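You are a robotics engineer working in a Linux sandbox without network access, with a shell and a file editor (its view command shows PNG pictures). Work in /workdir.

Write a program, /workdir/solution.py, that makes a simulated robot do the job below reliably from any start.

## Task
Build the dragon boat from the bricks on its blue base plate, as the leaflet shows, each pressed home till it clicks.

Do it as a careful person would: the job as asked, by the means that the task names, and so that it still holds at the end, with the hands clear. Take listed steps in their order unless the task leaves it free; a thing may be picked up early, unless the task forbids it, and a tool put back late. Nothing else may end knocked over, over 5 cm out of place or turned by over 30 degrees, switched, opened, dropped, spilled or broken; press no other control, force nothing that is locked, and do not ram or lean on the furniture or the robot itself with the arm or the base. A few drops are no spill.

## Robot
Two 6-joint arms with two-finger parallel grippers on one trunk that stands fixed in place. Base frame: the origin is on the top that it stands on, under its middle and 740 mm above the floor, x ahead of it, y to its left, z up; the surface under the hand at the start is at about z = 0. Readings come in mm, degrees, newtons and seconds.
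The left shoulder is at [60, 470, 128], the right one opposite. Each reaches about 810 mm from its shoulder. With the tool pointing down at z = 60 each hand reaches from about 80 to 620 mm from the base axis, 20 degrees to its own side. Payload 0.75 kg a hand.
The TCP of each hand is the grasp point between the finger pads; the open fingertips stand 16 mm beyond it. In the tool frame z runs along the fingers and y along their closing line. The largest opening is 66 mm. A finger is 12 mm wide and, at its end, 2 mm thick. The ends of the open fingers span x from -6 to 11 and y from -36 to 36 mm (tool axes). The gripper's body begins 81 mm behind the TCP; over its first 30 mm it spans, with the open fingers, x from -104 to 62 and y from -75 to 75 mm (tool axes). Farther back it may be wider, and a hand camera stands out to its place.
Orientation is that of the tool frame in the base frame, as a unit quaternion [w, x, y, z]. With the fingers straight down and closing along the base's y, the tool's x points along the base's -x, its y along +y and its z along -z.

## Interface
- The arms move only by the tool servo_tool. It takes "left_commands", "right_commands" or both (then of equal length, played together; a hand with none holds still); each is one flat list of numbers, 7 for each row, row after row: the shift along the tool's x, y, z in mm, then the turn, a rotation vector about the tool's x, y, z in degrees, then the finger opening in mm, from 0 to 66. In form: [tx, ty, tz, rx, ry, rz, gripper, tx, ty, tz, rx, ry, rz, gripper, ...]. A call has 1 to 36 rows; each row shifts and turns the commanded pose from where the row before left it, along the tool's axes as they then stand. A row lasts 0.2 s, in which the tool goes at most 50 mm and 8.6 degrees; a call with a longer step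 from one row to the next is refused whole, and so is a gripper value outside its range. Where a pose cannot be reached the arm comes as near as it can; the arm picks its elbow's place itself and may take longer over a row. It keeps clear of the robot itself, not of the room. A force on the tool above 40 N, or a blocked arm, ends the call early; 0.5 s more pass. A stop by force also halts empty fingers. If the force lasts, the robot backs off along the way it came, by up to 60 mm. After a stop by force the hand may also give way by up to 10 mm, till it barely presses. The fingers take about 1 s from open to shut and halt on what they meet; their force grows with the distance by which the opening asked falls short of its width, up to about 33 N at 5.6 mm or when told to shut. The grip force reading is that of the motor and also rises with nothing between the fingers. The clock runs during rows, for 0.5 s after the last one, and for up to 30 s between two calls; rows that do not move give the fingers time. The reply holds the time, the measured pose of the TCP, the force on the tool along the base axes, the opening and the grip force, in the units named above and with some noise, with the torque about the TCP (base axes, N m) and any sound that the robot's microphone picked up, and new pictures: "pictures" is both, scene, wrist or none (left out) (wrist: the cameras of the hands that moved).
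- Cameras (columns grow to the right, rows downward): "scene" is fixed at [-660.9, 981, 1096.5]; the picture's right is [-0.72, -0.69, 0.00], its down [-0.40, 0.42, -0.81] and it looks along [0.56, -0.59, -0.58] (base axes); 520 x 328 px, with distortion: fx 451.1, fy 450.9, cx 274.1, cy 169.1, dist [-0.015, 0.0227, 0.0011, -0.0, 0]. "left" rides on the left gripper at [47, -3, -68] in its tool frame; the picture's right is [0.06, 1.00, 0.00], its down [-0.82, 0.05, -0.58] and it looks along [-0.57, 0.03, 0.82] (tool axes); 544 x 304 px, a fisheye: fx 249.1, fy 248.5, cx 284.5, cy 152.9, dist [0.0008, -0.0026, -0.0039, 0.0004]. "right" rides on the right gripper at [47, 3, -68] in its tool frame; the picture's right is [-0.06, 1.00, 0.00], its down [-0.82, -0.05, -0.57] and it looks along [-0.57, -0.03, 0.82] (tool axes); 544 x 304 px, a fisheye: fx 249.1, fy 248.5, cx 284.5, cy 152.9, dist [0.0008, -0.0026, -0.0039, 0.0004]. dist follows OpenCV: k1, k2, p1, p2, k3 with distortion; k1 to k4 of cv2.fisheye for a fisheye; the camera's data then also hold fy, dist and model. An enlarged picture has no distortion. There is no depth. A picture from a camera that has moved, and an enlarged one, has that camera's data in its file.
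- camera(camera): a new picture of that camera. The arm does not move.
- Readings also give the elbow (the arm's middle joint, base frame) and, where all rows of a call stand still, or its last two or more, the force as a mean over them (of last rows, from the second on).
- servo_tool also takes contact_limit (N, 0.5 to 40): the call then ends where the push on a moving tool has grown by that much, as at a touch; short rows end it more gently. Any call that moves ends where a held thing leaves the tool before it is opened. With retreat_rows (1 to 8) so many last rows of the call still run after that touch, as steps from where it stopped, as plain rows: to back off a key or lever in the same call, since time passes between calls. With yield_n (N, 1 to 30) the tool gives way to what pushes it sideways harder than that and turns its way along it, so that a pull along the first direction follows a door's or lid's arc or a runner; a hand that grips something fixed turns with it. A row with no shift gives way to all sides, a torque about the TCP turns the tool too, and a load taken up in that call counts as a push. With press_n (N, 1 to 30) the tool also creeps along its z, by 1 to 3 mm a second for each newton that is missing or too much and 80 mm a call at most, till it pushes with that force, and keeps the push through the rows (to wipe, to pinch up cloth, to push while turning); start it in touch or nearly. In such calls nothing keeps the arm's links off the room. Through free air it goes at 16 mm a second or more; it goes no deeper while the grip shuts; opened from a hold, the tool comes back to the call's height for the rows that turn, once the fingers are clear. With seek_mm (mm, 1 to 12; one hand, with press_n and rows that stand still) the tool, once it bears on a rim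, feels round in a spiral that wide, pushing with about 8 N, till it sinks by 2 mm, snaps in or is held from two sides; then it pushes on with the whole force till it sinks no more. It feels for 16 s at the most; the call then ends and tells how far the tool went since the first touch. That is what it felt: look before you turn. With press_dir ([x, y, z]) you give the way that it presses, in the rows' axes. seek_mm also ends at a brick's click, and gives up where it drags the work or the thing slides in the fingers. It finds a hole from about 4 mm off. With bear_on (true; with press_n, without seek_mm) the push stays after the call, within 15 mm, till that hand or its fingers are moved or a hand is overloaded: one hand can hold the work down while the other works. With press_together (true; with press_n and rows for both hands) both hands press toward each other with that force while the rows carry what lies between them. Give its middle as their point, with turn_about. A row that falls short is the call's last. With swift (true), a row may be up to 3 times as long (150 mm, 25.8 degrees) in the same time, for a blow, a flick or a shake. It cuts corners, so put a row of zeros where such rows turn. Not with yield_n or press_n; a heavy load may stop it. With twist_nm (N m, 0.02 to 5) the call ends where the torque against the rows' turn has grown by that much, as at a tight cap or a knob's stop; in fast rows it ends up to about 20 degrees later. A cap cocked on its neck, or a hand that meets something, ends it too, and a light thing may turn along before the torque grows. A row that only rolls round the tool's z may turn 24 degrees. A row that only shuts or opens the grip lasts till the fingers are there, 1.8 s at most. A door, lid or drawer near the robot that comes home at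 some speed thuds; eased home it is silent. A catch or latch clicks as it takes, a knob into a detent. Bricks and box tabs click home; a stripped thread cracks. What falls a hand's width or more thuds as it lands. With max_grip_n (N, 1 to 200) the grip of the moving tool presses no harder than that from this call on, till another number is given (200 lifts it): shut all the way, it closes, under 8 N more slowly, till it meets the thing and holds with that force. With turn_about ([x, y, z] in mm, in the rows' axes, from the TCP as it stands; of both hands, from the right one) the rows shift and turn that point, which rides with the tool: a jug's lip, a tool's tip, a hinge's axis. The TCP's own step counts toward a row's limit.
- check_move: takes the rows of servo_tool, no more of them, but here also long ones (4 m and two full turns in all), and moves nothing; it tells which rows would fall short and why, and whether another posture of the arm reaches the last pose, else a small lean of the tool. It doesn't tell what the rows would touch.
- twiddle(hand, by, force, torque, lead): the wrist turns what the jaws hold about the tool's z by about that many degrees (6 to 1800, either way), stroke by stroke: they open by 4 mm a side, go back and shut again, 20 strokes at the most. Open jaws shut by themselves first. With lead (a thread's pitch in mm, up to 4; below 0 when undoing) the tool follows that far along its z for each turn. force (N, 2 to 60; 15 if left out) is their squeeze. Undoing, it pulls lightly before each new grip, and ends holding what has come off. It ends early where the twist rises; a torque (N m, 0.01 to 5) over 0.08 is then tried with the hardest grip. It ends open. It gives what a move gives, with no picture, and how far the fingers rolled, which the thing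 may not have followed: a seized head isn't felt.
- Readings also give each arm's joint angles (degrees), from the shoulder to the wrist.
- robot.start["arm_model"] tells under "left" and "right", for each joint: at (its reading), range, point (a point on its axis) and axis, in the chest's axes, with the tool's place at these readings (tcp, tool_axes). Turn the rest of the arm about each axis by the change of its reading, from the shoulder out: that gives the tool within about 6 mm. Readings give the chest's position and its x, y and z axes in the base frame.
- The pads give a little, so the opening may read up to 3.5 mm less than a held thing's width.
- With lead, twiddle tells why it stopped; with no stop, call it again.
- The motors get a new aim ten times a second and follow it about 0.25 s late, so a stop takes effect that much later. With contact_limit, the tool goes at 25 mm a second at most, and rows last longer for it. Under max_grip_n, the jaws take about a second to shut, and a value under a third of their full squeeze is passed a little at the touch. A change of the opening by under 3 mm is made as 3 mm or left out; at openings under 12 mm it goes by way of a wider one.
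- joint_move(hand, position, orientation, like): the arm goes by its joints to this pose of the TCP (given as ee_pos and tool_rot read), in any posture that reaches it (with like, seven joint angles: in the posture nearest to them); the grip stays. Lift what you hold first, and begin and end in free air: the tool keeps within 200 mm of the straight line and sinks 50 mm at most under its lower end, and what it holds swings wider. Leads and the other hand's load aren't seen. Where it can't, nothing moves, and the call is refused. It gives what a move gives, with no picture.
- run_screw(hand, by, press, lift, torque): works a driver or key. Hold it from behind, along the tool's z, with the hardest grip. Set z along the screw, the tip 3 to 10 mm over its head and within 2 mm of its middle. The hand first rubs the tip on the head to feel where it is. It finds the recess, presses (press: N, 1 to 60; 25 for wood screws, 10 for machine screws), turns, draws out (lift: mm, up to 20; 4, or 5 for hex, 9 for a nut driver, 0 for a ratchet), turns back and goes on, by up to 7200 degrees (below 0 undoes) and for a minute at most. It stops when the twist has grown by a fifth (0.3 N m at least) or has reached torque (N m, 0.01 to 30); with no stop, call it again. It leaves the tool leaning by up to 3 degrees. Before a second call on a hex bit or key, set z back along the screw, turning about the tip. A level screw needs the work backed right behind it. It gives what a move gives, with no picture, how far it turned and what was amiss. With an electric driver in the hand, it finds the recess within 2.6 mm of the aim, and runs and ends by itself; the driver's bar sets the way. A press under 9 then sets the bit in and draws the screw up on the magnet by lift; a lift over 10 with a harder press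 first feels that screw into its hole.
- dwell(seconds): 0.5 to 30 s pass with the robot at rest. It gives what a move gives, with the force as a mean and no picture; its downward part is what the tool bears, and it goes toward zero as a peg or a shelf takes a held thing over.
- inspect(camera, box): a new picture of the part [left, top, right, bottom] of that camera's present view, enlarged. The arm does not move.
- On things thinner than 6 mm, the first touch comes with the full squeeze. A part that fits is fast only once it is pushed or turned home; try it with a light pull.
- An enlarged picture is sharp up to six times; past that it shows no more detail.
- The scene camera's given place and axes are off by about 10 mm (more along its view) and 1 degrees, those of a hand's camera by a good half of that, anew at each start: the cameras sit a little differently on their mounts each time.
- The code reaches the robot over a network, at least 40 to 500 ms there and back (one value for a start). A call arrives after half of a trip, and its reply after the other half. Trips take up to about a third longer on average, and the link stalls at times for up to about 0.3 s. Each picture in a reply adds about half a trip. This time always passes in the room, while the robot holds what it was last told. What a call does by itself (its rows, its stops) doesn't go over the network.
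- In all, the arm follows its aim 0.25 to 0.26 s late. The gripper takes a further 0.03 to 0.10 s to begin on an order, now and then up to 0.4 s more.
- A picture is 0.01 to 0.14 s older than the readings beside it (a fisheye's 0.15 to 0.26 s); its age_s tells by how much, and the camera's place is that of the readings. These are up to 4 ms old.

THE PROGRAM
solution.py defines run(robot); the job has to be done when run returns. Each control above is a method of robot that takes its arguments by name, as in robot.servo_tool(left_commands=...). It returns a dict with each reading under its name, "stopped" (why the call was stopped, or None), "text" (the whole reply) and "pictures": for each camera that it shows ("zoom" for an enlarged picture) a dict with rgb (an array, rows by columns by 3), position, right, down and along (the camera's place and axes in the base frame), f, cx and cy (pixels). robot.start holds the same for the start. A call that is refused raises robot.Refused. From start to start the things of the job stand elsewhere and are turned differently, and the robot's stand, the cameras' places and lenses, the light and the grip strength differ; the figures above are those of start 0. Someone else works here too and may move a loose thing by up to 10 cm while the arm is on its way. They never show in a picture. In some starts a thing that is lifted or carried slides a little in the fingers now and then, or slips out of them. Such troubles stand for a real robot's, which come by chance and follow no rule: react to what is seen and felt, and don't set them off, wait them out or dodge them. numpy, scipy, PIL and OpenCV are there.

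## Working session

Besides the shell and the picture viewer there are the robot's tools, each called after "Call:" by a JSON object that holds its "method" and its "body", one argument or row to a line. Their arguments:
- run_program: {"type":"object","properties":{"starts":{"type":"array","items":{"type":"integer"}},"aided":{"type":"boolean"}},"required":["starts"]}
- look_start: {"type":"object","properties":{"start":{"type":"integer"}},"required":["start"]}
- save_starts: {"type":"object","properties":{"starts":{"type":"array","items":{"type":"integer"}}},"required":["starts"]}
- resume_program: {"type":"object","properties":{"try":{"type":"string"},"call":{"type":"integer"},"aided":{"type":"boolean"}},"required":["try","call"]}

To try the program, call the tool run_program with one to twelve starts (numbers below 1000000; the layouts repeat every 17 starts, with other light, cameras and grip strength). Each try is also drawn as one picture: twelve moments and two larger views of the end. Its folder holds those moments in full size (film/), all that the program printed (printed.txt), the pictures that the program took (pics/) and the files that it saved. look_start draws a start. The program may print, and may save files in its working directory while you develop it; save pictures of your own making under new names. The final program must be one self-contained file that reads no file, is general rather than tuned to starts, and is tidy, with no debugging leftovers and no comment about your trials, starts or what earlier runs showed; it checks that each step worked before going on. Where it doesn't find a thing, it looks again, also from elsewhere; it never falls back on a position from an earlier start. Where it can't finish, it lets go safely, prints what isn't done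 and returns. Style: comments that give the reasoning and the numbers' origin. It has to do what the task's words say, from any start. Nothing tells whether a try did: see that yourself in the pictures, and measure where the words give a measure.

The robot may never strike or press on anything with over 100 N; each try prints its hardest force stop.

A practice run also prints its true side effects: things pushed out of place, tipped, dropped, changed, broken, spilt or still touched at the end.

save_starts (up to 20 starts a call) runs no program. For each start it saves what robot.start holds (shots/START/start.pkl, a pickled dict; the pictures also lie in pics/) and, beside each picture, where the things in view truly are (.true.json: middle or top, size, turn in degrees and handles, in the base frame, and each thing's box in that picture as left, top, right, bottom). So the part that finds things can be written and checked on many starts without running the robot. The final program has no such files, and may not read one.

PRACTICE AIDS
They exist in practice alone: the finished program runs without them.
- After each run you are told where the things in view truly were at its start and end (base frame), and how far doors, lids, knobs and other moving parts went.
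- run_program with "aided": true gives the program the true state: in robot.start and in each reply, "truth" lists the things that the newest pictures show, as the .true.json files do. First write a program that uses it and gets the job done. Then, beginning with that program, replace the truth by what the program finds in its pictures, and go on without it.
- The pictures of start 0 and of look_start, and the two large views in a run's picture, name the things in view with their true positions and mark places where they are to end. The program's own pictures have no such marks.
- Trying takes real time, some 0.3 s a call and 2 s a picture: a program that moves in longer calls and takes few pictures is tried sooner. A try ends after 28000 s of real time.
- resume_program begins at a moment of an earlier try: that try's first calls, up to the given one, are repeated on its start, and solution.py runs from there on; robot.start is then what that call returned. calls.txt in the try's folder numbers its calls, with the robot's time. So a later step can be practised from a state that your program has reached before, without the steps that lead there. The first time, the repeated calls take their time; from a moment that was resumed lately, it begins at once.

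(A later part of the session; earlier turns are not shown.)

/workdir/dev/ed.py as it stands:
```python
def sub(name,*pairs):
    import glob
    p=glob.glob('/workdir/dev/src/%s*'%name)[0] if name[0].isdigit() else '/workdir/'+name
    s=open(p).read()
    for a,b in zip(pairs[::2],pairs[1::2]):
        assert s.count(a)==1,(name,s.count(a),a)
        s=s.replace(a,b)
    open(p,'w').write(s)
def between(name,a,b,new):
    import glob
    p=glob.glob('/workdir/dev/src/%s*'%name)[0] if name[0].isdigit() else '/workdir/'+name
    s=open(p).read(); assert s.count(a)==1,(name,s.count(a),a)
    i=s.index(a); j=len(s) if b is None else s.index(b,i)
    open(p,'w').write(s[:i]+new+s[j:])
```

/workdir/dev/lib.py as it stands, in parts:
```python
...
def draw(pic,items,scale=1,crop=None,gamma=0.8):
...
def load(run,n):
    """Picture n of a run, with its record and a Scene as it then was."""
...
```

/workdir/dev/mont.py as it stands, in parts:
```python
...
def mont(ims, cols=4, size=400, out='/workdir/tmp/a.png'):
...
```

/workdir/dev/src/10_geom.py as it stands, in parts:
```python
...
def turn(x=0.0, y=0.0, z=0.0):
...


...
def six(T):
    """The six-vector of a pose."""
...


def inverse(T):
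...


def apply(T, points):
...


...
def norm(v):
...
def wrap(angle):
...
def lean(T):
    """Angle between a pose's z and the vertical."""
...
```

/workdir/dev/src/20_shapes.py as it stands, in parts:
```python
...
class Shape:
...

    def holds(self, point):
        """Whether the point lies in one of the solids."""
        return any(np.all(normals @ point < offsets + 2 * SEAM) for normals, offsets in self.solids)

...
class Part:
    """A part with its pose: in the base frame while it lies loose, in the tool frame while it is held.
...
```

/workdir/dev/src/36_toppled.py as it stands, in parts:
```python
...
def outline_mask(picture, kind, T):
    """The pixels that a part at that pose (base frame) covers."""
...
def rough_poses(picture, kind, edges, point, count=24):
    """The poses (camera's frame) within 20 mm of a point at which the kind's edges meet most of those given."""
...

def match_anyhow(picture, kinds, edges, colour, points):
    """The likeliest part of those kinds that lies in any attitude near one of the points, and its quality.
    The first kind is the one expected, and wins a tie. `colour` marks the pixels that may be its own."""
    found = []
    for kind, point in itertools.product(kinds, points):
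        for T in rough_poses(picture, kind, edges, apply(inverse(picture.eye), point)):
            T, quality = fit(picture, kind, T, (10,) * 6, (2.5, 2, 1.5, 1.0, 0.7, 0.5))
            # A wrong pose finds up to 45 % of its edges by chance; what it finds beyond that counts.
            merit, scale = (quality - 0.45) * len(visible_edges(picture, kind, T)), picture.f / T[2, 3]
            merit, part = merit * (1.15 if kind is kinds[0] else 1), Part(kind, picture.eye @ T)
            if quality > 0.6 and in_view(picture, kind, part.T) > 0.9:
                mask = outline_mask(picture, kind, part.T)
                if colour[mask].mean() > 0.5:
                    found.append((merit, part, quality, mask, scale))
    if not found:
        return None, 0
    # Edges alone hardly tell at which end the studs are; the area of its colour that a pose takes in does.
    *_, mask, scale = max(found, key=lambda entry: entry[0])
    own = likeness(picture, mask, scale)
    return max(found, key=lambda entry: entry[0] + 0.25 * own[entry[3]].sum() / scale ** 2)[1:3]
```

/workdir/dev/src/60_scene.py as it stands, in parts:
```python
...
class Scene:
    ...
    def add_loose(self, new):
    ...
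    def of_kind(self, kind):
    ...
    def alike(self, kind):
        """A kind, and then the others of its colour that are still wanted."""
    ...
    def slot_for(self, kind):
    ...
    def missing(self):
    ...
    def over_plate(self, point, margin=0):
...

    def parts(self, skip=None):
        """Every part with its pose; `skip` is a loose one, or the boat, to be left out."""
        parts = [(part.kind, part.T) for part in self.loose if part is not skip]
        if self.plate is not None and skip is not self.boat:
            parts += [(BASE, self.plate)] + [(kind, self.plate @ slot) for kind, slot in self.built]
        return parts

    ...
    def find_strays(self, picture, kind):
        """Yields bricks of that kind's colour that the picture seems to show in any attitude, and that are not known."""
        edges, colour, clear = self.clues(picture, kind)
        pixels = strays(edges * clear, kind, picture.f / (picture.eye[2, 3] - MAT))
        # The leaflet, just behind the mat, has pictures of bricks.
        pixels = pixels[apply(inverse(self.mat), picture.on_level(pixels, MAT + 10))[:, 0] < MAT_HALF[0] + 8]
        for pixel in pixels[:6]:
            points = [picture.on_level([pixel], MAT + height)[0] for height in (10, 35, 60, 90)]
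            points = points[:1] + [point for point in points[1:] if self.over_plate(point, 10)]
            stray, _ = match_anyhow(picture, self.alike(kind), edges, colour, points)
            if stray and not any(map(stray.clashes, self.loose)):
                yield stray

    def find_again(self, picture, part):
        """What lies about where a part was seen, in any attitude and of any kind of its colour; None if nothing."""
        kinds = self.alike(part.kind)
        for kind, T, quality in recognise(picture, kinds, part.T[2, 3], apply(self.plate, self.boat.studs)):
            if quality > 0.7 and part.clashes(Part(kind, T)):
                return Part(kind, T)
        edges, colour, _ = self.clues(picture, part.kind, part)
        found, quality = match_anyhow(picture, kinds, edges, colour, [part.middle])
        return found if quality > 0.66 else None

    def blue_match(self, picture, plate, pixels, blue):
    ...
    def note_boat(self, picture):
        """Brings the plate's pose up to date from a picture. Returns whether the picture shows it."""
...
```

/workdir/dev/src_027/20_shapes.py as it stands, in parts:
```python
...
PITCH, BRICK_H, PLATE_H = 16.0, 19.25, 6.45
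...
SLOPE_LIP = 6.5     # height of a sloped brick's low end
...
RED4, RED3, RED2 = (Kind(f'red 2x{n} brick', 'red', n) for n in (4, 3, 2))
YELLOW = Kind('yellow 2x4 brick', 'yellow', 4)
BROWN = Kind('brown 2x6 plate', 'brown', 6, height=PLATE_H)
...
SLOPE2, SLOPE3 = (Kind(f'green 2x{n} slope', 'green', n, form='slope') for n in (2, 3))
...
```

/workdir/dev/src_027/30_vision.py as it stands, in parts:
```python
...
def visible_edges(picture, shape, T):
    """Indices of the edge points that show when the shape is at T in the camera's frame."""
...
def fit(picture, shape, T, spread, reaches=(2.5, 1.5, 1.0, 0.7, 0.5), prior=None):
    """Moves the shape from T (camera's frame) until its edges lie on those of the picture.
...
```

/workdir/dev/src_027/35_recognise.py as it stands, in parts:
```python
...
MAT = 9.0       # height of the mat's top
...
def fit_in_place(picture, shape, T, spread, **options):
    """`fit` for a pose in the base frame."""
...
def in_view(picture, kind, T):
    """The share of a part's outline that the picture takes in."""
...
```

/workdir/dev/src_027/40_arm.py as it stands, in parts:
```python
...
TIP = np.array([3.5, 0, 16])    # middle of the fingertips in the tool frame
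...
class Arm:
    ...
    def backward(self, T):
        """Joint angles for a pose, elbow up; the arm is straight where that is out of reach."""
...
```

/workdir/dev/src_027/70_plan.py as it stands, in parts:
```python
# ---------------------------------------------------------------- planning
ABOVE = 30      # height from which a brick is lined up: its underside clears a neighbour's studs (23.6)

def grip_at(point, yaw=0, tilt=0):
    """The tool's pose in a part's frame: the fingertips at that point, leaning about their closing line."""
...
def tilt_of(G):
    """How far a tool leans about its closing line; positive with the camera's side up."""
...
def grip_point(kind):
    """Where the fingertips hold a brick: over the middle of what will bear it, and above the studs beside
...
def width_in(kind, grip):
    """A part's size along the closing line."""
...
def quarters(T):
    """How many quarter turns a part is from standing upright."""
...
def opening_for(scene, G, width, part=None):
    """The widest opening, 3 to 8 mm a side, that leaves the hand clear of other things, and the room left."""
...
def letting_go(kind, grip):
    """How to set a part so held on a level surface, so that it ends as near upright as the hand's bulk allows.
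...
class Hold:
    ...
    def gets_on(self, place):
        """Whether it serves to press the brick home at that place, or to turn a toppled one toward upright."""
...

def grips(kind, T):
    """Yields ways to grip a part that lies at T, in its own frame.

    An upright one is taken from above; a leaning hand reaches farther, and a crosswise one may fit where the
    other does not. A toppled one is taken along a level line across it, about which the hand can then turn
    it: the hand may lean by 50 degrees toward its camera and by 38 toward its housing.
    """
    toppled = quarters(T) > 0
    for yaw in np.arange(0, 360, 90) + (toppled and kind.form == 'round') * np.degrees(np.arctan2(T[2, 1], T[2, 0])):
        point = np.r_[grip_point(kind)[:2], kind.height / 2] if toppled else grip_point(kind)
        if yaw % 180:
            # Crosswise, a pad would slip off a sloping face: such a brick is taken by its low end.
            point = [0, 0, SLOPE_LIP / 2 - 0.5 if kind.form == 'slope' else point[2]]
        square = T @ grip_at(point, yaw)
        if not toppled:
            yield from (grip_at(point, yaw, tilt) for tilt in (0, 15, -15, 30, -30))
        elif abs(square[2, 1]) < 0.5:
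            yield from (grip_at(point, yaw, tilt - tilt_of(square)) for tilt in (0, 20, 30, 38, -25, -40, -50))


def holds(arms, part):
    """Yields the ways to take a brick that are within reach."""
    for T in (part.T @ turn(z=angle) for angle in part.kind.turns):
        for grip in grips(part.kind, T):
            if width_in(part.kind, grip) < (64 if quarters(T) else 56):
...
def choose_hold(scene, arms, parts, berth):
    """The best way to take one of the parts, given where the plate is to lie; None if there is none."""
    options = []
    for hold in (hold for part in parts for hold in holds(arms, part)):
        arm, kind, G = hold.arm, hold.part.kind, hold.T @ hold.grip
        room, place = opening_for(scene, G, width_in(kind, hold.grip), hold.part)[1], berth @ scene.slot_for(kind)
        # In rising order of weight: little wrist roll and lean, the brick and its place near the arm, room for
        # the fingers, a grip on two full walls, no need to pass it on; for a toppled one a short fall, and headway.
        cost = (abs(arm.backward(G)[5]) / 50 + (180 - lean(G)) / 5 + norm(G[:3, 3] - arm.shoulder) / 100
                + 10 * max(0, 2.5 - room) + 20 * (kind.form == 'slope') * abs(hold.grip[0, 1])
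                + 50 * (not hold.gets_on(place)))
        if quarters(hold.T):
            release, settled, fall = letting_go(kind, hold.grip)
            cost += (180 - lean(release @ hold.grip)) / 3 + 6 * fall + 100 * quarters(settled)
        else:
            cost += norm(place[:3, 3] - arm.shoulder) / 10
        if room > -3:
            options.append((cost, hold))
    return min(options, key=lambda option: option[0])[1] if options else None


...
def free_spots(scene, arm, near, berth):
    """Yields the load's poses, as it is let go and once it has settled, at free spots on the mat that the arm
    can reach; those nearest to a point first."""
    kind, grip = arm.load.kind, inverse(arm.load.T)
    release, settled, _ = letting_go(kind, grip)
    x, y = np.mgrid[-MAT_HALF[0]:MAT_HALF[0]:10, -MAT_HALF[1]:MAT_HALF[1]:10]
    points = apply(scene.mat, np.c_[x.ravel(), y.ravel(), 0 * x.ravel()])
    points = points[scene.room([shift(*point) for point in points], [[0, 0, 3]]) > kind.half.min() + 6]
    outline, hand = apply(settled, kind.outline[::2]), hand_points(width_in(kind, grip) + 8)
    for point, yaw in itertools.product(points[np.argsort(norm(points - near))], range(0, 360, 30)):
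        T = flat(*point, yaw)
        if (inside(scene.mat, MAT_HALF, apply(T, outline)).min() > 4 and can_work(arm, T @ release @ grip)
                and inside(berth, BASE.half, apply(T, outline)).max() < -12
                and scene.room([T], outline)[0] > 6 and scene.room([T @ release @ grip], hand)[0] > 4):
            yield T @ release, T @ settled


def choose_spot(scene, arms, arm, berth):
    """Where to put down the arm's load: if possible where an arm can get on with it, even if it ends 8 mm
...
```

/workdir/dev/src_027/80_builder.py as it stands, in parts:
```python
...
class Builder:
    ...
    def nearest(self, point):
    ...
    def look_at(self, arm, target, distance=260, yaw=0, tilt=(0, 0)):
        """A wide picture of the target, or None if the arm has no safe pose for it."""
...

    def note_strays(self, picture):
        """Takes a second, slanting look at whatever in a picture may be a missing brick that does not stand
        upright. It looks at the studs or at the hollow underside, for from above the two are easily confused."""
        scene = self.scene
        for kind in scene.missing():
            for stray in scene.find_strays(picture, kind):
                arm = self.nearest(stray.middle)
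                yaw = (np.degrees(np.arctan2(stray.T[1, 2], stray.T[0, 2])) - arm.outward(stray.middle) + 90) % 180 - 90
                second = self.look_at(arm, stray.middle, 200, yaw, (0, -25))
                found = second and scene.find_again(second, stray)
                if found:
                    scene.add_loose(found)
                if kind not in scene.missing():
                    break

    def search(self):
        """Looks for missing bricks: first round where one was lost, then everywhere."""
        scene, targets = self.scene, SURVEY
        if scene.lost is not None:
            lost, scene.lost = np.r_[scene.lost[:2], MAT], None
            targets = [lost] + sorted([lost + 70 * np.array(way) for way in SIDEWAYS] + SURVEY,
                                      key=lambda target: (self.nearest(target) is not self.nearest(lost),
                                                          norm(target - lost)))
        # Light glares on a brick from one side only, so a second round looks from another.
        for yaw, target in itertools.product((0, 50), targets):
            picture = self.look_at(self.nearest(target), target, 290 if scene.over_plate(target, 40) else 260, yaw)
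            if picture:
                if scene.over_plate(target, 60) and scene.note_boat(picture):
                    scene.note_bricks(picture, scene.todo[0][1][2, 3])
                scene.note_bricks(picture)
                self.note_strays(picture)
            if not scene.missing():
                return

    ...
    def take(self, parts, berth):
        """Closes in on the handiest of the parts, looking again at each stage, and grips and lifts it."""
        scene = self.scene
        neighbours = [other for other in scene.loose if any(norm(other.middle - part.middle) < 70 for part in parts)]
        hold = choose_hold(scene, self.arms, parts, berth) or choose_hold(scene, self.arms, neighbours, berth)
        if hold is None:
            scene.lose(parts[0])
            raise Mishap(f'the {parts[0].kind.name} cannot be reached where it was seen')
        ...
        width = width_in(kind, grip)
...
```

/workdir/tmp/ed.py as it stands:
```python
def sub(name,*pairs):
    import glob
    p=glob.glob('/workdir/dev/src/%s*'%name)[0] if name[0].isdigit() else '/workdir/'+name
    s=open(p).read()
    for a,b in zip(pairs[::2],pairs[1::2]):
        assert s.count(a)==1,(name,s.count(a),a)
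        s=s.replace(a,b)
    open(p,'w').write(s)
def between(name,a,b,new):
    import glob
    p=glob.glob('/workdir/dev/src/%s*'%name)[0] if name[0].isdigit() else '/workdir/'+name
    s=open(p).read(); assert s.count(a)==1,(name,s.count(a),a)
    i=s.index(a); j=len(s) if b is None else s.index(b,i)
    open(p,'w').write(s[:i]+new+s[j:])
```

View /workdir/tmp/a.png

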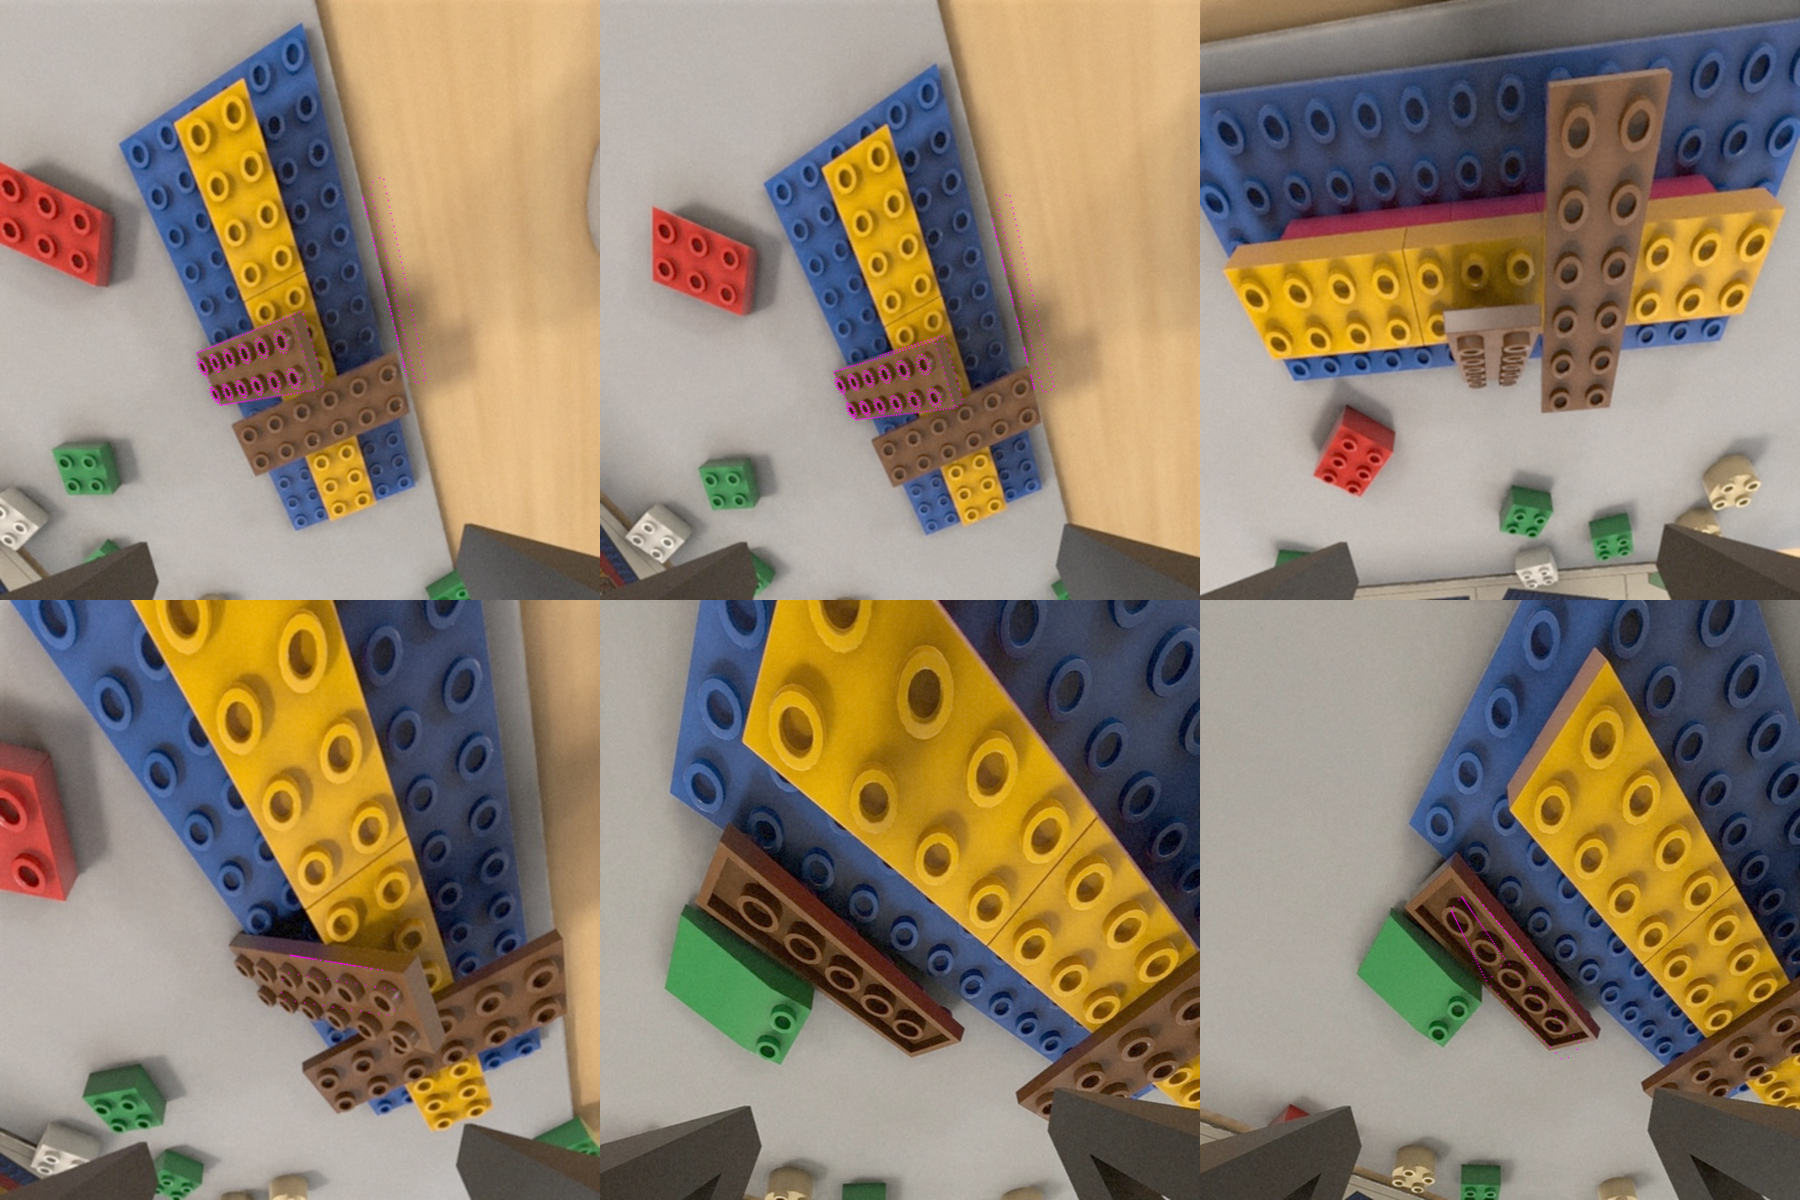

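```bash
cd /workdir; cat > tmp/e.py <<'E'
exec(open('/workdir/dev/ed.py').read())
between('36','def match_anyhow(','    if not found:','''def match_anyhow(picture, kinds, edges, colour, points, known=None):
    """The likeliest part of those kinds that lies in any attitude near one of the points, and its quality.

    The first kind is the one expected, perhaps at a `known` pose, and wins a tie. `colour` marks the
    pixels that may be its own.
    """
    camera, found = inverse(picture.eye), []
    guesses = [(kind, T) for kind, point in itertools.product(kinds, points)
               for T in rough_poses(picture, kind, edges, apply(camera, point))]
    for kind, T in guesses + ([] if known is None else [(kinds[0], camera @ known)]):
        T, quality = fit(picture, kind, T, (10,) * 6, (2.5, 2, 1.5, 1.0, 0.7, 0.5))
        part, index = Part(kind, picture.eye @ T), visible_edges(picture, kind, T)
        # Where no rim shows, little more than a few straight lines is left, and those are easily met.
        if quality > (0.64 if kind.bright[index].any() else 0.78) and in_view(picture, kind, part.T) > 0.9:
            mask = outline_mask(picture, kind, part.T)
            # A wrong pose finds up to 45 % of its edges by chance; what it finds beyond that counts.
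            merit = (quality - 0.45) * len(index) * (1.15 if kind is kinds[0] else 1)
            if colour[mask].mean() > 0.5:
                found.append((merit, part, quality, mask, picture.f / T[2, 3]))
''')
sub('60','''        """Yields bricks of that kind's colour that the picture seems to show in any attitude, and that are not known."""''',
'''        """Yields the unknown bricks of that kind's colour that seem to show in any attitude, with their quality."""''',
'''            stray, _ = match_anyhow(picture, self.alike(kind), edges, colour, points)
            if stray and not any(map(stray.clashes, self.loose)):
                yield stray
''','''            stray, quality = match_anyhow(picture, self.alike(kind), edges, colour, points)
            if stray and self.may_lie(stray) and not any(map(stray.clashes, self.loose)):
                yield stray, quality
''','''        found, quality = match_anyhow(picture, kinds, edges, colour, [part.middle])
        return found if quality > 0.66 else None
''','''        found, _ = match_anyhow(picture, kinds, edges, colour, [part.middle], part.T)
        return found if found and self.may_lie(found) else None
''','''    def parts(self, skip=None):''','''    def may_lie(self, part):
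        """Whether a part is neither under the table, nor higher than another brick or the boat can bear it."""
        lowest = apply(part.T, part.kind.extremes)[:, 2].min()
        return lowest > -8 and (lowest < MAT + 30 or self.over_plate(part.middle, 10))

    def parts(self, skip=None):''')
between('80','    def note_strays(','    def search(','''    def note_strays(self, picture):
        """Takes a second, slanting look at whatever in a picture may be a missing brick that does not stand
        upright. It looks at the studs or at the hollow, whichever is higher, for seen edge-on the two are easily
        confused; where they are equally high, it looks away from the shoulder."""
        scene = self.scene
        for kind in scene.missing():
            for stray, quality in scene.find_strays(picture, kind):
                arm, axis = self.nearest(stray.middle), stray.T[:3, 2]
                outward = arm.outward(stray.middle)
                axis = axis * np.sign(axis @ turn(z=outward)[:3, :3] @ [0.2, 0, -1])
                yaw = wrap(np.degrees(np.arctan2(axis[1], axis[0])) - outward)
                second = (self.look_at(arm, stray.middle, 200, yaw, (0, -25))
                          or self.look_at(arm, stray.middle, 200, yaw / 2))
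                found = second and scene.find_again(second, stray)
                if found or quality > 0.85:
                    scene.add_loose(found or stray)
                if kind not in scene.missing():
                    break

''')
between('70','def grips(','def holds(','''def grips(kind, T):
    """Yields ways to grip a part that lies at T, in its own frame.

    An upright one is taken from above; a leaning hand reaches farther, and a crosswise one or one near its end
    may fit where the other does not. A toppled one is taken along a level line across it, about which the
    hand can then turn it: the hand may lean by 50 degrees toward its camera and by 38 toward its housing.
    """
    toppled, end = quarters(T) > 0, kind.half[0] - PITCH
    yaws = np.arange(0, 360, 90) + (toppled and kind.form == 'round') * np.degrees(np.arctan2(T[2, 1], T[2, 0]))
    for yaw, along in [(yaw, 0) for yaw in yaws] + [(0, end), (180, end)] * (kind.columns > 3):
        point = grip_point(kind) + [along, 0, 0]
        if toppled:
            point[2] = kind.height / 2
        if yaw % 180:
            # Crosswise, a pad would slip off a sloping face: such a brick is taken by its low end.
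            point = [0, 0, SLOPE_LIP / 2 - 0.5 if kind.form == 'slope' else point[2]]
        square = T @ grip_at(point, yaw)
        if lean(T) < 15:
            yield from (grip_at(point, yaw, tilt) for tilt in (0, 15, -15, 30, -30))
        elif abs(square[2, 1]) < 0.7:
            yield from (grip_at(point, yaw, tilt - tilt_of(square)) for tilt in (0, 20, 30, 38, -25, -40, -50))


''')
sub('70','''                + 50 * (not hold.gets_on(place)))''','''                + 50 * (not hold.gets_on(place)) + norm(apply(hold.grip, TIP)[:2]) / 4)''',
'''        # In rising order of weight: little wrist roll and lean, the brick and its place near the arm, room for
        # the fingers, a grip on two full walls, no need to pass it on; for a toppled one a short fall, and headway.
''','''        # In rising order of weight: little wrist roll and lean, the brick and its place near the arm, a grip
        # at its middle, room for the fingers, two full walls, no need to pass it on; for a toppled one a short
        # fall, and headway.
''','''    outline, hand = apply(settled''','''    if kind is not scene.todo[0][0]:
        # It is being cleared out of the way, perhaps that of the fingers to the next brick.
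        for part in scene.of_kind(scene.todo[0][0]):
            points = points[norm(points - part.middle) > NEAR + 10]
    outline, hand = apply(settled''',
'''ABOVE = 30 ''','''NEAR = 70       # a brick this near to another may be in the fingers' way
ABOVE = 30 ''')
sub('80','''if any(norm(other.middle - part.middle) < 70 for part in parts)]''','''if any(norm(other.middle - part.middle) < NEAR for part in parts)]''')
E
python tmp/e.py; cat > tmp/pl.py <<'E'
exec(open('/workdir/dev/lib.py').read())
class R: start=pickle.load(open('/workdir/shots/7/start.pkl','rb')); Refused=Exception
def cycle(b,st):
  sc=b.scene
  for k in range(6):
    t=time.time(); h=choose_hold(sc,b.arms,[st],sc.plate)
    if h is None: print(' NO HOLD',st.kind.name,len(list(holds(b.arms,st))),[round(opening_for(sc,h.T@h.grip,width_in(st.kind,h.grip),st)[1]) for h in holds(b.arms,st)]); return
    G=h.T@h.grip; place=sc.plate@sc.slot_for(st.kind)
    print(' hold',st.kind.name,h.arm.side,'lean %.0f tilt %.0f roll %.0f'%(lean(h.T),tilt_of(G),np.degrees(np.arcsin(G[2,1]))),'at',apply(h.grip,TIP).round(),'on',h.gets_on(place),'room %.1f'%opening_for(sc,G,width_in(st.kind,h.grip),st)[1],'%.1fs'%(time.time()-t))
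    if quarters(h.T)==0 and h.gets_on(place): sc.loose.remove(st); return
    sc.loose.remove(st); a=h.arm; a.load=Part(st.kind,inverse(h.grip)); a.joints=a.backward(G)
    t=time.time(); r=choose_spot(sc,b.arms,a,sc.plate); a.load=None
    if r is None: print('  NO SPOT'); return
    print('  spot',r[0][:3,3].round(),'lean %.0f->%.0f tilt %.0f fall %.0f'%(lean(r[0]),lean(r[1]),tilt_of(r[0]@h.grip),letting_go(st.kind,h.grip)[2]),'%.1fs'%(time.time()-t))
    st=Part(st.kind,r[1]); sc.loose.append(st)
if __name__=='__main__':
  for run,n,kind in (('027_start20',376,YELLOW),('027_start22',418,YELLOW),('027_start19',616,BROWN),('027_start46',348,RED4),('027_start31',604,SLOPE2),('027_start58',397,BROWN),('027_start42',468,BROWN)):
    p,m,sc=load(run,n); b=Builder(R); b.scene=sc
    st,q=next(sc.find_strays(p,kind)); sc.add_loose(st); print(run,st.middle,st.T[:3,2],q); cycle(b,st)
E
python tmp/pl.py
```

```text
027_start20 [ 319.76 -166.39   23.04] [-0.01  0.03 -1.  ] 0.9829424516634335
 hold yellow 2x4 brick right lean 178 tilt -50 roll 1 at [0. 0. 9.] on True room 6.1 0.7s
  spot [ 247. -120.   41.] lean 90->90 tilt 39 fall 0 2.7s
 hold yellow 2x4 brick right lean 90 tilt 38 roll -0 at [0. 0. 9.] on True room 15.3 0.4s
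  spot [ 217. -150.    9.] lean 0->0 tilt -52 fall 0 5.6s
 hold yellow 2x4 brick right lean 0 tilt -0 roll 0 at [0. 0. 7.] on True room 7.2 0.1s
027_start22 [284.56 -12.13  24.39] [ 0.01  0.03 -1.  ] 0.9138671368657898
 hold yellow 2x4 brick left lean 178 tilt -40 roll 0 at [0. 0. 9.] on True room 3.0 0.9s
  spot [296. -19.  41.] lean 90->90 tilt 48 fall 0 6.8s
 hold yellow 2x4 brick right lean 90 tilt -40 roll 0 at [16.  0. 10.] on True room 22.3 0.3s
  spot [292. -32.  12.] lean 6->0 tilt 44 fall 3 7.0s
 hold yellow 2x4 brick right lean 0 tilt 0 roll -0 at [0. 0. 7.] on True room 3.7 0.3s
027_start19 [246.58  -6.07  48.96] [ 0.75 -0.02  0.66] 0.7131581925173268
 hold brown 2x6 plate right lean 49 tilt 38 roll -1 at [32.  0.  3.] on True room 4.6 1.3s
  spot [320.   9.   9.] lean 0->0 tilt -11 fall 0 4.2s
 hold brown 2x6 plate right lean 0 tilt -0 roll 0 at [0. 0. 4.] on True room 2.7 0.3s
027_start46 [256.7  -44.31  22.53] [ 0.01  0.   -1.  ] 0.939585809697398
 hold red 2x4 brick right lean 180 tilt 38 roll -0 at [0. 0. 9.] on True room 6.4 1.3s
  spot [287. -35.  25.] lean 90->90 tilt -52 fall 0 4.7s
 hold red 2x4 brick left lean 90 tilt -50 roll 0 at [0. 0. 9.] on True room 10.2 0.2s
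  spot [288.  -6.   9.] lean 0->0 tilt 40 fall 0 5.5s
 hold red 2x4 brick right lean 0 tilt -0 roll -0 at [0. 0. 7.] on True room 3.4 0.4s
027_start31 [180.84 196.57  17.28] [ 0.49 -0.43 -0.76] 0.9598644416569958
 hold green 2x2 slope left lean 139 tilt 20 roll 1 at [0. 0. 9.] on True room 11.8 0.1s
  spot [204. 148.  22.] lean 58->0 tilt -61 fall 9 4.0s
 hold green 2x2 slope left lean 0 tilt -0 roll 0 at [0. 0. 7.] on True room 4.3 0.1s
027_start58 [283.05 -52.6   22.12] [-0.47  0.06 -0.88] 0.9683716743739154
 hold brown 2x6 plate right lean 152 tilt 0 roll -28 at [32.  0.  3.] on False room 5.7 0.8s
  spot [332. -20.  20.] lean 180->180 tilt -0 fall 0 3.5s
 hold brown 2x6 plate right lean 180 tilt 0 roll 0 at [0. 0. 3.] on False room 3.0 0.8s
  spot [320.   0.  20.] lean 180->180 tilt -0 fall 0 3.5s
 hold brown 2x6 plate right lean 180 tilt 0 roll 0 at [0. 0. 3.] on False room 3.7 0.6s
  spot [320.  -0.  20.] lean 180->180 tilt -0 fall 0 3.3s
 hold brown 2x6 plate right lean 180 tilt -0 roll 0 at [0. 0. 3.] on False room 3.7 0.5s
  spot [320.  -0.  20.] lean 180->180 tilt -0 fall 0 3.4s
 hold brown 2x6 plate right lean 180 tilt 0 roll 0 at [0. 0. 3.] on False room 3.7 0.6s
  spot [320.  -0.  20.] lean 180->180 tilt 0 fall 0 3.3s
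 hold brown 2x6 plate right lean 180 tilt -0 roll 0 at [0. 0. 3.] on False room 3.7 0.6s
  spot [320.  -0.  20.] lean 180->180 tilt -0 fall 0 3.3s
027_start42 [ 167.97 -107.41   21.35] [ 0.35  0.37 -0.86] 0.9495672647202383
 hold brown 2x6 plate right lean 149 tilt 0 roll -30 at [0. 0. 3.] on False room 4.1 0.5s
  spot [ 211. -148.   20.] lean 180->180 tilt -3 fall 0 3.6s
 hold brown 2x6 plate right lean 180 tilt -0 roll -0 at [0. 0. 3.] on False room 7.5 0.5s
  spot [ 221. -148.   20.] lean 180->180 tilt -0 fall 0 3.5s
 hold brown 2x6 plate right lean 180 tilt 0 roll 0 at [0. 0. 3.] on False room 7.6 0.4s
  spot [301. -99.  20.] lean 180->180 tilt 0 fall 0 3.5s
 hold brown 2x6 plate right lean 180 tilt -0 roll 0 at [0. 0. 3.] on False room 2.7 0.7s
  spot [301. -99.  20.] lean 180->180 tilt -0 fall 0 3.1s
 hold brown 2x6 plate right lean 180 tilt 0 roll 0 at [0. 0. 3.] on False room 2.7 0.6s
  spot [301. -99.  20.] lean 180->180 tilt 0 fall 0 3.2s
 hold brown 2x6 plate right lean 180 tilt -0 roll 0 at [0. 0. 3.] on False room 2.7 0.7s
  spot [301. -99.  20.] lean 180->180 tilt -0 fall 0 3.3s
```

```bash
cd /workdir; cat > tmp/e.py <<'E'
exec(open('/workdir/dev/ed.py').read())
sub('70','6 * fall + 100','6 * min(fall, 15) + 100')
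E
python tmp/e.py; sed -i "s/for run,n,kind in (('027_start20'.*/for run,n,kind in (('027_start58',397,BROWN),('027_start42',468,BROWN)):/" tmp/pl.py; python tmp/pl.py; grep -v "rub\|rel \[\|bear\|touch" runs/027_start33/log.txt | awk '($1>=300 && $1<=385)||($1>=575&&$1<=600)||($1>=1100&&$1<=1180)' | cut -c1-190
```

```text
027_start58 [283.05 -52.6   22.12] [-0.47  0.06 -0.88] 0.9683716743739154
 hold brown 2x6 plate right lean 152 tilt 0 roll 28 at [32.  0.  3.] on True room 5.7 0.7s
  spot [342. -23.  57.] lean 90->0 tilt -90 fall 45 4.4s
 hold brown 2x6 plate right lean 0 tilt -0 roll -0 at [0. 0. 4.] on True room 8.2 0.3s
027_start42 [ 167.97 -107.41   21.35] [ 0.35  0.37 -0.86] 0.9495672647202383
 hold brown 2x6 plate right lean 149 tilt 20 roll 30 at [0. 0. 3.] on True room 2.7 0.6s
  spot [ 208. -148.   56.] lean 78->0 tilt -79 fall 44 4.2s
 hold brown 2x6 plate right lean 0 tilt -0 roll -0 at [0. 0. 4.] on True room 5.9 0.2s
 312    send servo_tool t861 ['heard: click']
 312    push 14 F [0.2, -1.0, 15.4] [ 0.2 -0.3  0.  -0.1] fast 2 t861
 316 tamp red 2x2 brick
 327    push 10 F [-1.3, -3.1, 12.6]  fast 2 t890
 328    push 18 F [0.1, -3.7, 21.3]  fast 2 t892
 329    push 26 F [-0.7, -4.0, 26.4]  fast 2 t895
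 330    push 32 F [-0.3, -3.6, 32.8]  fast 2 t897
 340    push 10 F [-1.3, -3.7, 10.6]  fast 2 t917
 341    push 18 F [-0.1, -3.6, 19.2]  fast 2 t919
 342    push 26 F [0.0, -3.1, 27.0]  fast 2 t922
 343    push 32 F [0.9, 2.6, 33.2]  fast 2 t924
 347 tamp red 2x2 brick
 356    push 10 F [-0.6, -1.4, 12.7]  fast 2 t949
 357    push 18 F [0.3, -1.5, 18.1]  fast 2 t952
 358    push 26 F [0.2, -1.1, 28.8]  fast 2 t954
 359    push 32 F [1.0, -0.7, 32.3]  fast 2 t956
 371    push 10 F [-0.9, 0.6, 14.5]  fast 2 t981
 372    push 18 F [-2.0, -2.9, 19.8]  fast 2 t983
 373    push 26 F [-1.3, -3.8, 23.8]  fast 2 t986
 374    push 32 F [-1.7, -2.2, 32.1]  fast 2 t988
 378   !! press_home the red 2x2 brick does not go home
 383 find_boat [195.2 -35.9   8.9  -0.3   0.3 -90.6]
 594    send servo_tool t1557 ['stopped in row 5 (left hand): the force on the tool passed its limit at 40 N (the readings are from after the stop); the commanded pose is now the mea']
 594   !! take stopped in row 5 (left hand): the force on the tool passed its limit at 40 N (the readings are from after the stop); the commanded pose is now the measured one
 600 find_boat [195.5 -35.9   8.9  -0.3   0.3 -90.7]
 600 take left yellow 2x4 brick [292.6  25.9  25.7] studs [-1.  0. -0.] yaw -90 tilt 38 rel -52
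1105     held [ 0.7 -0.2  3.  51.9 -0.1] q 0.97 g 30.7
1105 put_down left white 2x2 brick
1105    spot [333.5  -7.9  21.8] lean 54 -> 0
1111 take right white 2x2 brick [326.7 -11.9   9. ] studs [-0.  0.  1.] yaw -150 tilt 0 rel -0
1118   again white 2x2 brick [326.7 -11.8  18.6] [-0.  0.  1.] -> None
1118   !! take the white 2x2 brick is not where it was seen
1122 find_boat [192.9 -35.2   9.    0.2  -0.  -90.8]
1122 search ['white 2x2 brick'] [326.7 -11.8  18.6]
1128   again white 2x2 brick [290.7 -28.1   7.6] [-0.2  0.3 -0.9] -> None
1131   again white 2x2 brick [292.  -32.4  27.5] [-0.  0. -1.] -> None
1136   again white 2x2 brick [293.3 -31.2  25.2] [-0.1 -0.  -1. ] -> None
1139   again white 2x2 brick [289.  -32.4  -1.9] [ 0.5 -0.9 -0.2] -> None
1141   again white 2x2 brick [291.4 -29.6  12.2] [-0.1 -0.  -1. ] -> ('white 2x2 brick', array([297.1, -29.6,  23.9]), array([0.6, 0.4, 0.7]))
1141   searched []
1141 take left white 2x2 brick [291.4 -33.   17. ] studs [0.6 0.4 0.7] yaw -61 tilt -3 rel -0
1144   again white 2x2 brick [297.1 -29.6  23.9] [0.6 0.4 0.7] -> None
1144   !! take the white 2x2 brick is not where it was seen
1149 find_boat [192.9 -35.3   8.9   0.   -0.1 -90.8]
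1149 search ['white 2x2 brick'] [297.1 -29.6  23.9]
1153   again white 2x2 brick [292.5 -31.9  27.3] [-0. -0. -1.] -> ('white 2x2 brick', array([294.3, -31.2,  29.2]), array([0.6, 0.4, 0.7]))
1153   searched []
1153 take right white 2x2 brick [288.2 -34.6  22.7] studs [0.6 0.4 0.7] yaw -149 tilt -0 rel -47
1155   again white 2x2 brick [294.3 -31.2  29.2] [0.6 0.4 0.7] -> None
1155   !! take the white 2x2 brick is not where it was seen
1159 find_boat [193.  -34.6   9.1   0.2  -0.1 -90.8]
1159 search ['white 2x2 brick'] [294.3 -31.2  29.2]
1167   again white 2x2 brick [292.9 -31.7  25.9] [ 0.  0. -1.] -> None
1171   again white 2x2 brick [305.4 -30.4  -4.2] [ 0.1 -0.1 -1. ] -> None
1175   again white 2x2 brick [292.8 -32.3  26.5] [-0.  0. -1.] -> ('white 2x2 brick', array([292.7, -31.7,  24.3]), array([ 0.1, -0.1, -1. ]))
1175   searched []
1175 take right white 2x2 brick [291.7 -30.6  33.8] studs [ 0.1 -0.1 -1. ] yaw -61 tilt -50 rel 122
1177   again white 2x2 brick [292.7 -31.7  24.3] [ 0.1 -0.1 -1. ] -> None
1177   !! take the white 2x2 brick is not where it was seen
```

```bash
cd /workdir; awk '($1>=296 && $1<=316)||($1>=378&&$1<=392)' runs/027_start33/log.txt | cut -c1-190; cat > tmp/u5.py <<'E'
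exec(open('/workdir/dev/lib.py').read())
ims=[]
for n in (316,347,378):
    p,m,sc=load('027_start33',n); print(sc.note_boat(p)); kind,slot=sc.todo[0]
    T,q=fit_in_place(p,kind,sc.plate@slot,(3,)*6); print(n,six(inverse(sc.plate@slot)@T),q)
    ims.append(draw(p,[(kind,inverse(p.eye)@T),(sc.boat,inverse(p.eye)@sc.plate)],2,gamma=0.7))
mont(ims[:2],2,900)
E
python tmp/u5.py
```

```text
 299     rel [ 3.1  2.3 30.4  0.4 -0.   0.1] hand [ 0.6 -0.   0.1 -0.1  0.6] q 0.81 0.85 plate [196.1 -35.6   9.3 -90.7]
 303     rel [ 1.5  0.3 27.8 -0.1  0.2  0. ] hand [ 0.5  0.   0.1 -0.2  0.7] q 0.82 0.85 plate [196.  -35.9   9.5 -90.7]
 305     rel [ 1.5  1.1  6.6  0.1 -0.3 -0.1] hand [ 0.5 -0.   0.1 -0.4  0.6] q 0.80 0.95 plate [195.9 -35.7   9.5 -90.7]
 308    bear 6.0 [ 3.6 -0.6  3.6  0.1] [0.9 1.5 5.5]
 308    touch F [0.9, 1.5, 5.5]
 309     rel [ 3.4 -0.6  4.  -0.1  0.1  0. ] hand [ 0.6 -0.  -0.  -0.3  0.6] q 0.87 0.96 plate [195.9 -35.6   9.2 -90.7]
 309    bear 6.0 [ 3.4 -0.6  4.   0. ] [0.9 1.5 5.5]
 310    rub * [-4.4  0.8] -> [ 2.2 -0.3  4.  -0. ] lead [ 0.2 -0.9 -0.2] F [ 0. -2. 10.]
 311    rub   [-2.7  0.3] -> [ 0.2 -0.3  3.1 -0.1] lead [ 0.1 -0.7 -0.2] F [-0.6 -1.5  5. ]
 312    send servo_tool t861 ['heard: click']
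 312    push 14 F [0.2, -1.0, 15.4] [ 0.2 -0.3  0.  -0.1] fast 2 t861
 316 tamp red 2x2 brick
 378   !! press_home the red 2x2 brick does not go home
 383 find_boat [195.2 -35.9   8.9  -0.3   0.3 -90.6]
 386   BUILT 2 [ 0.1  0.1  0.3  0.2 -0.   0. ] fast 2 t1016 0.93
 386 take left red 2x4 brick [333.1 125.4   9.4] studs [0. 0. 1.] yaw 7 tilt 0 rel -0
True
316 [-1.23  0.13  1.38  0.33  1.82  0.3 ] 0.7834680557274271
True
347 [-1.11  0.06  1.53  0.11  0.94  0.07] 0.7944274831355159
True
378 [-0.91  0.04  1.5   0.09  0.44  0.03] 0.8260278281944156
```

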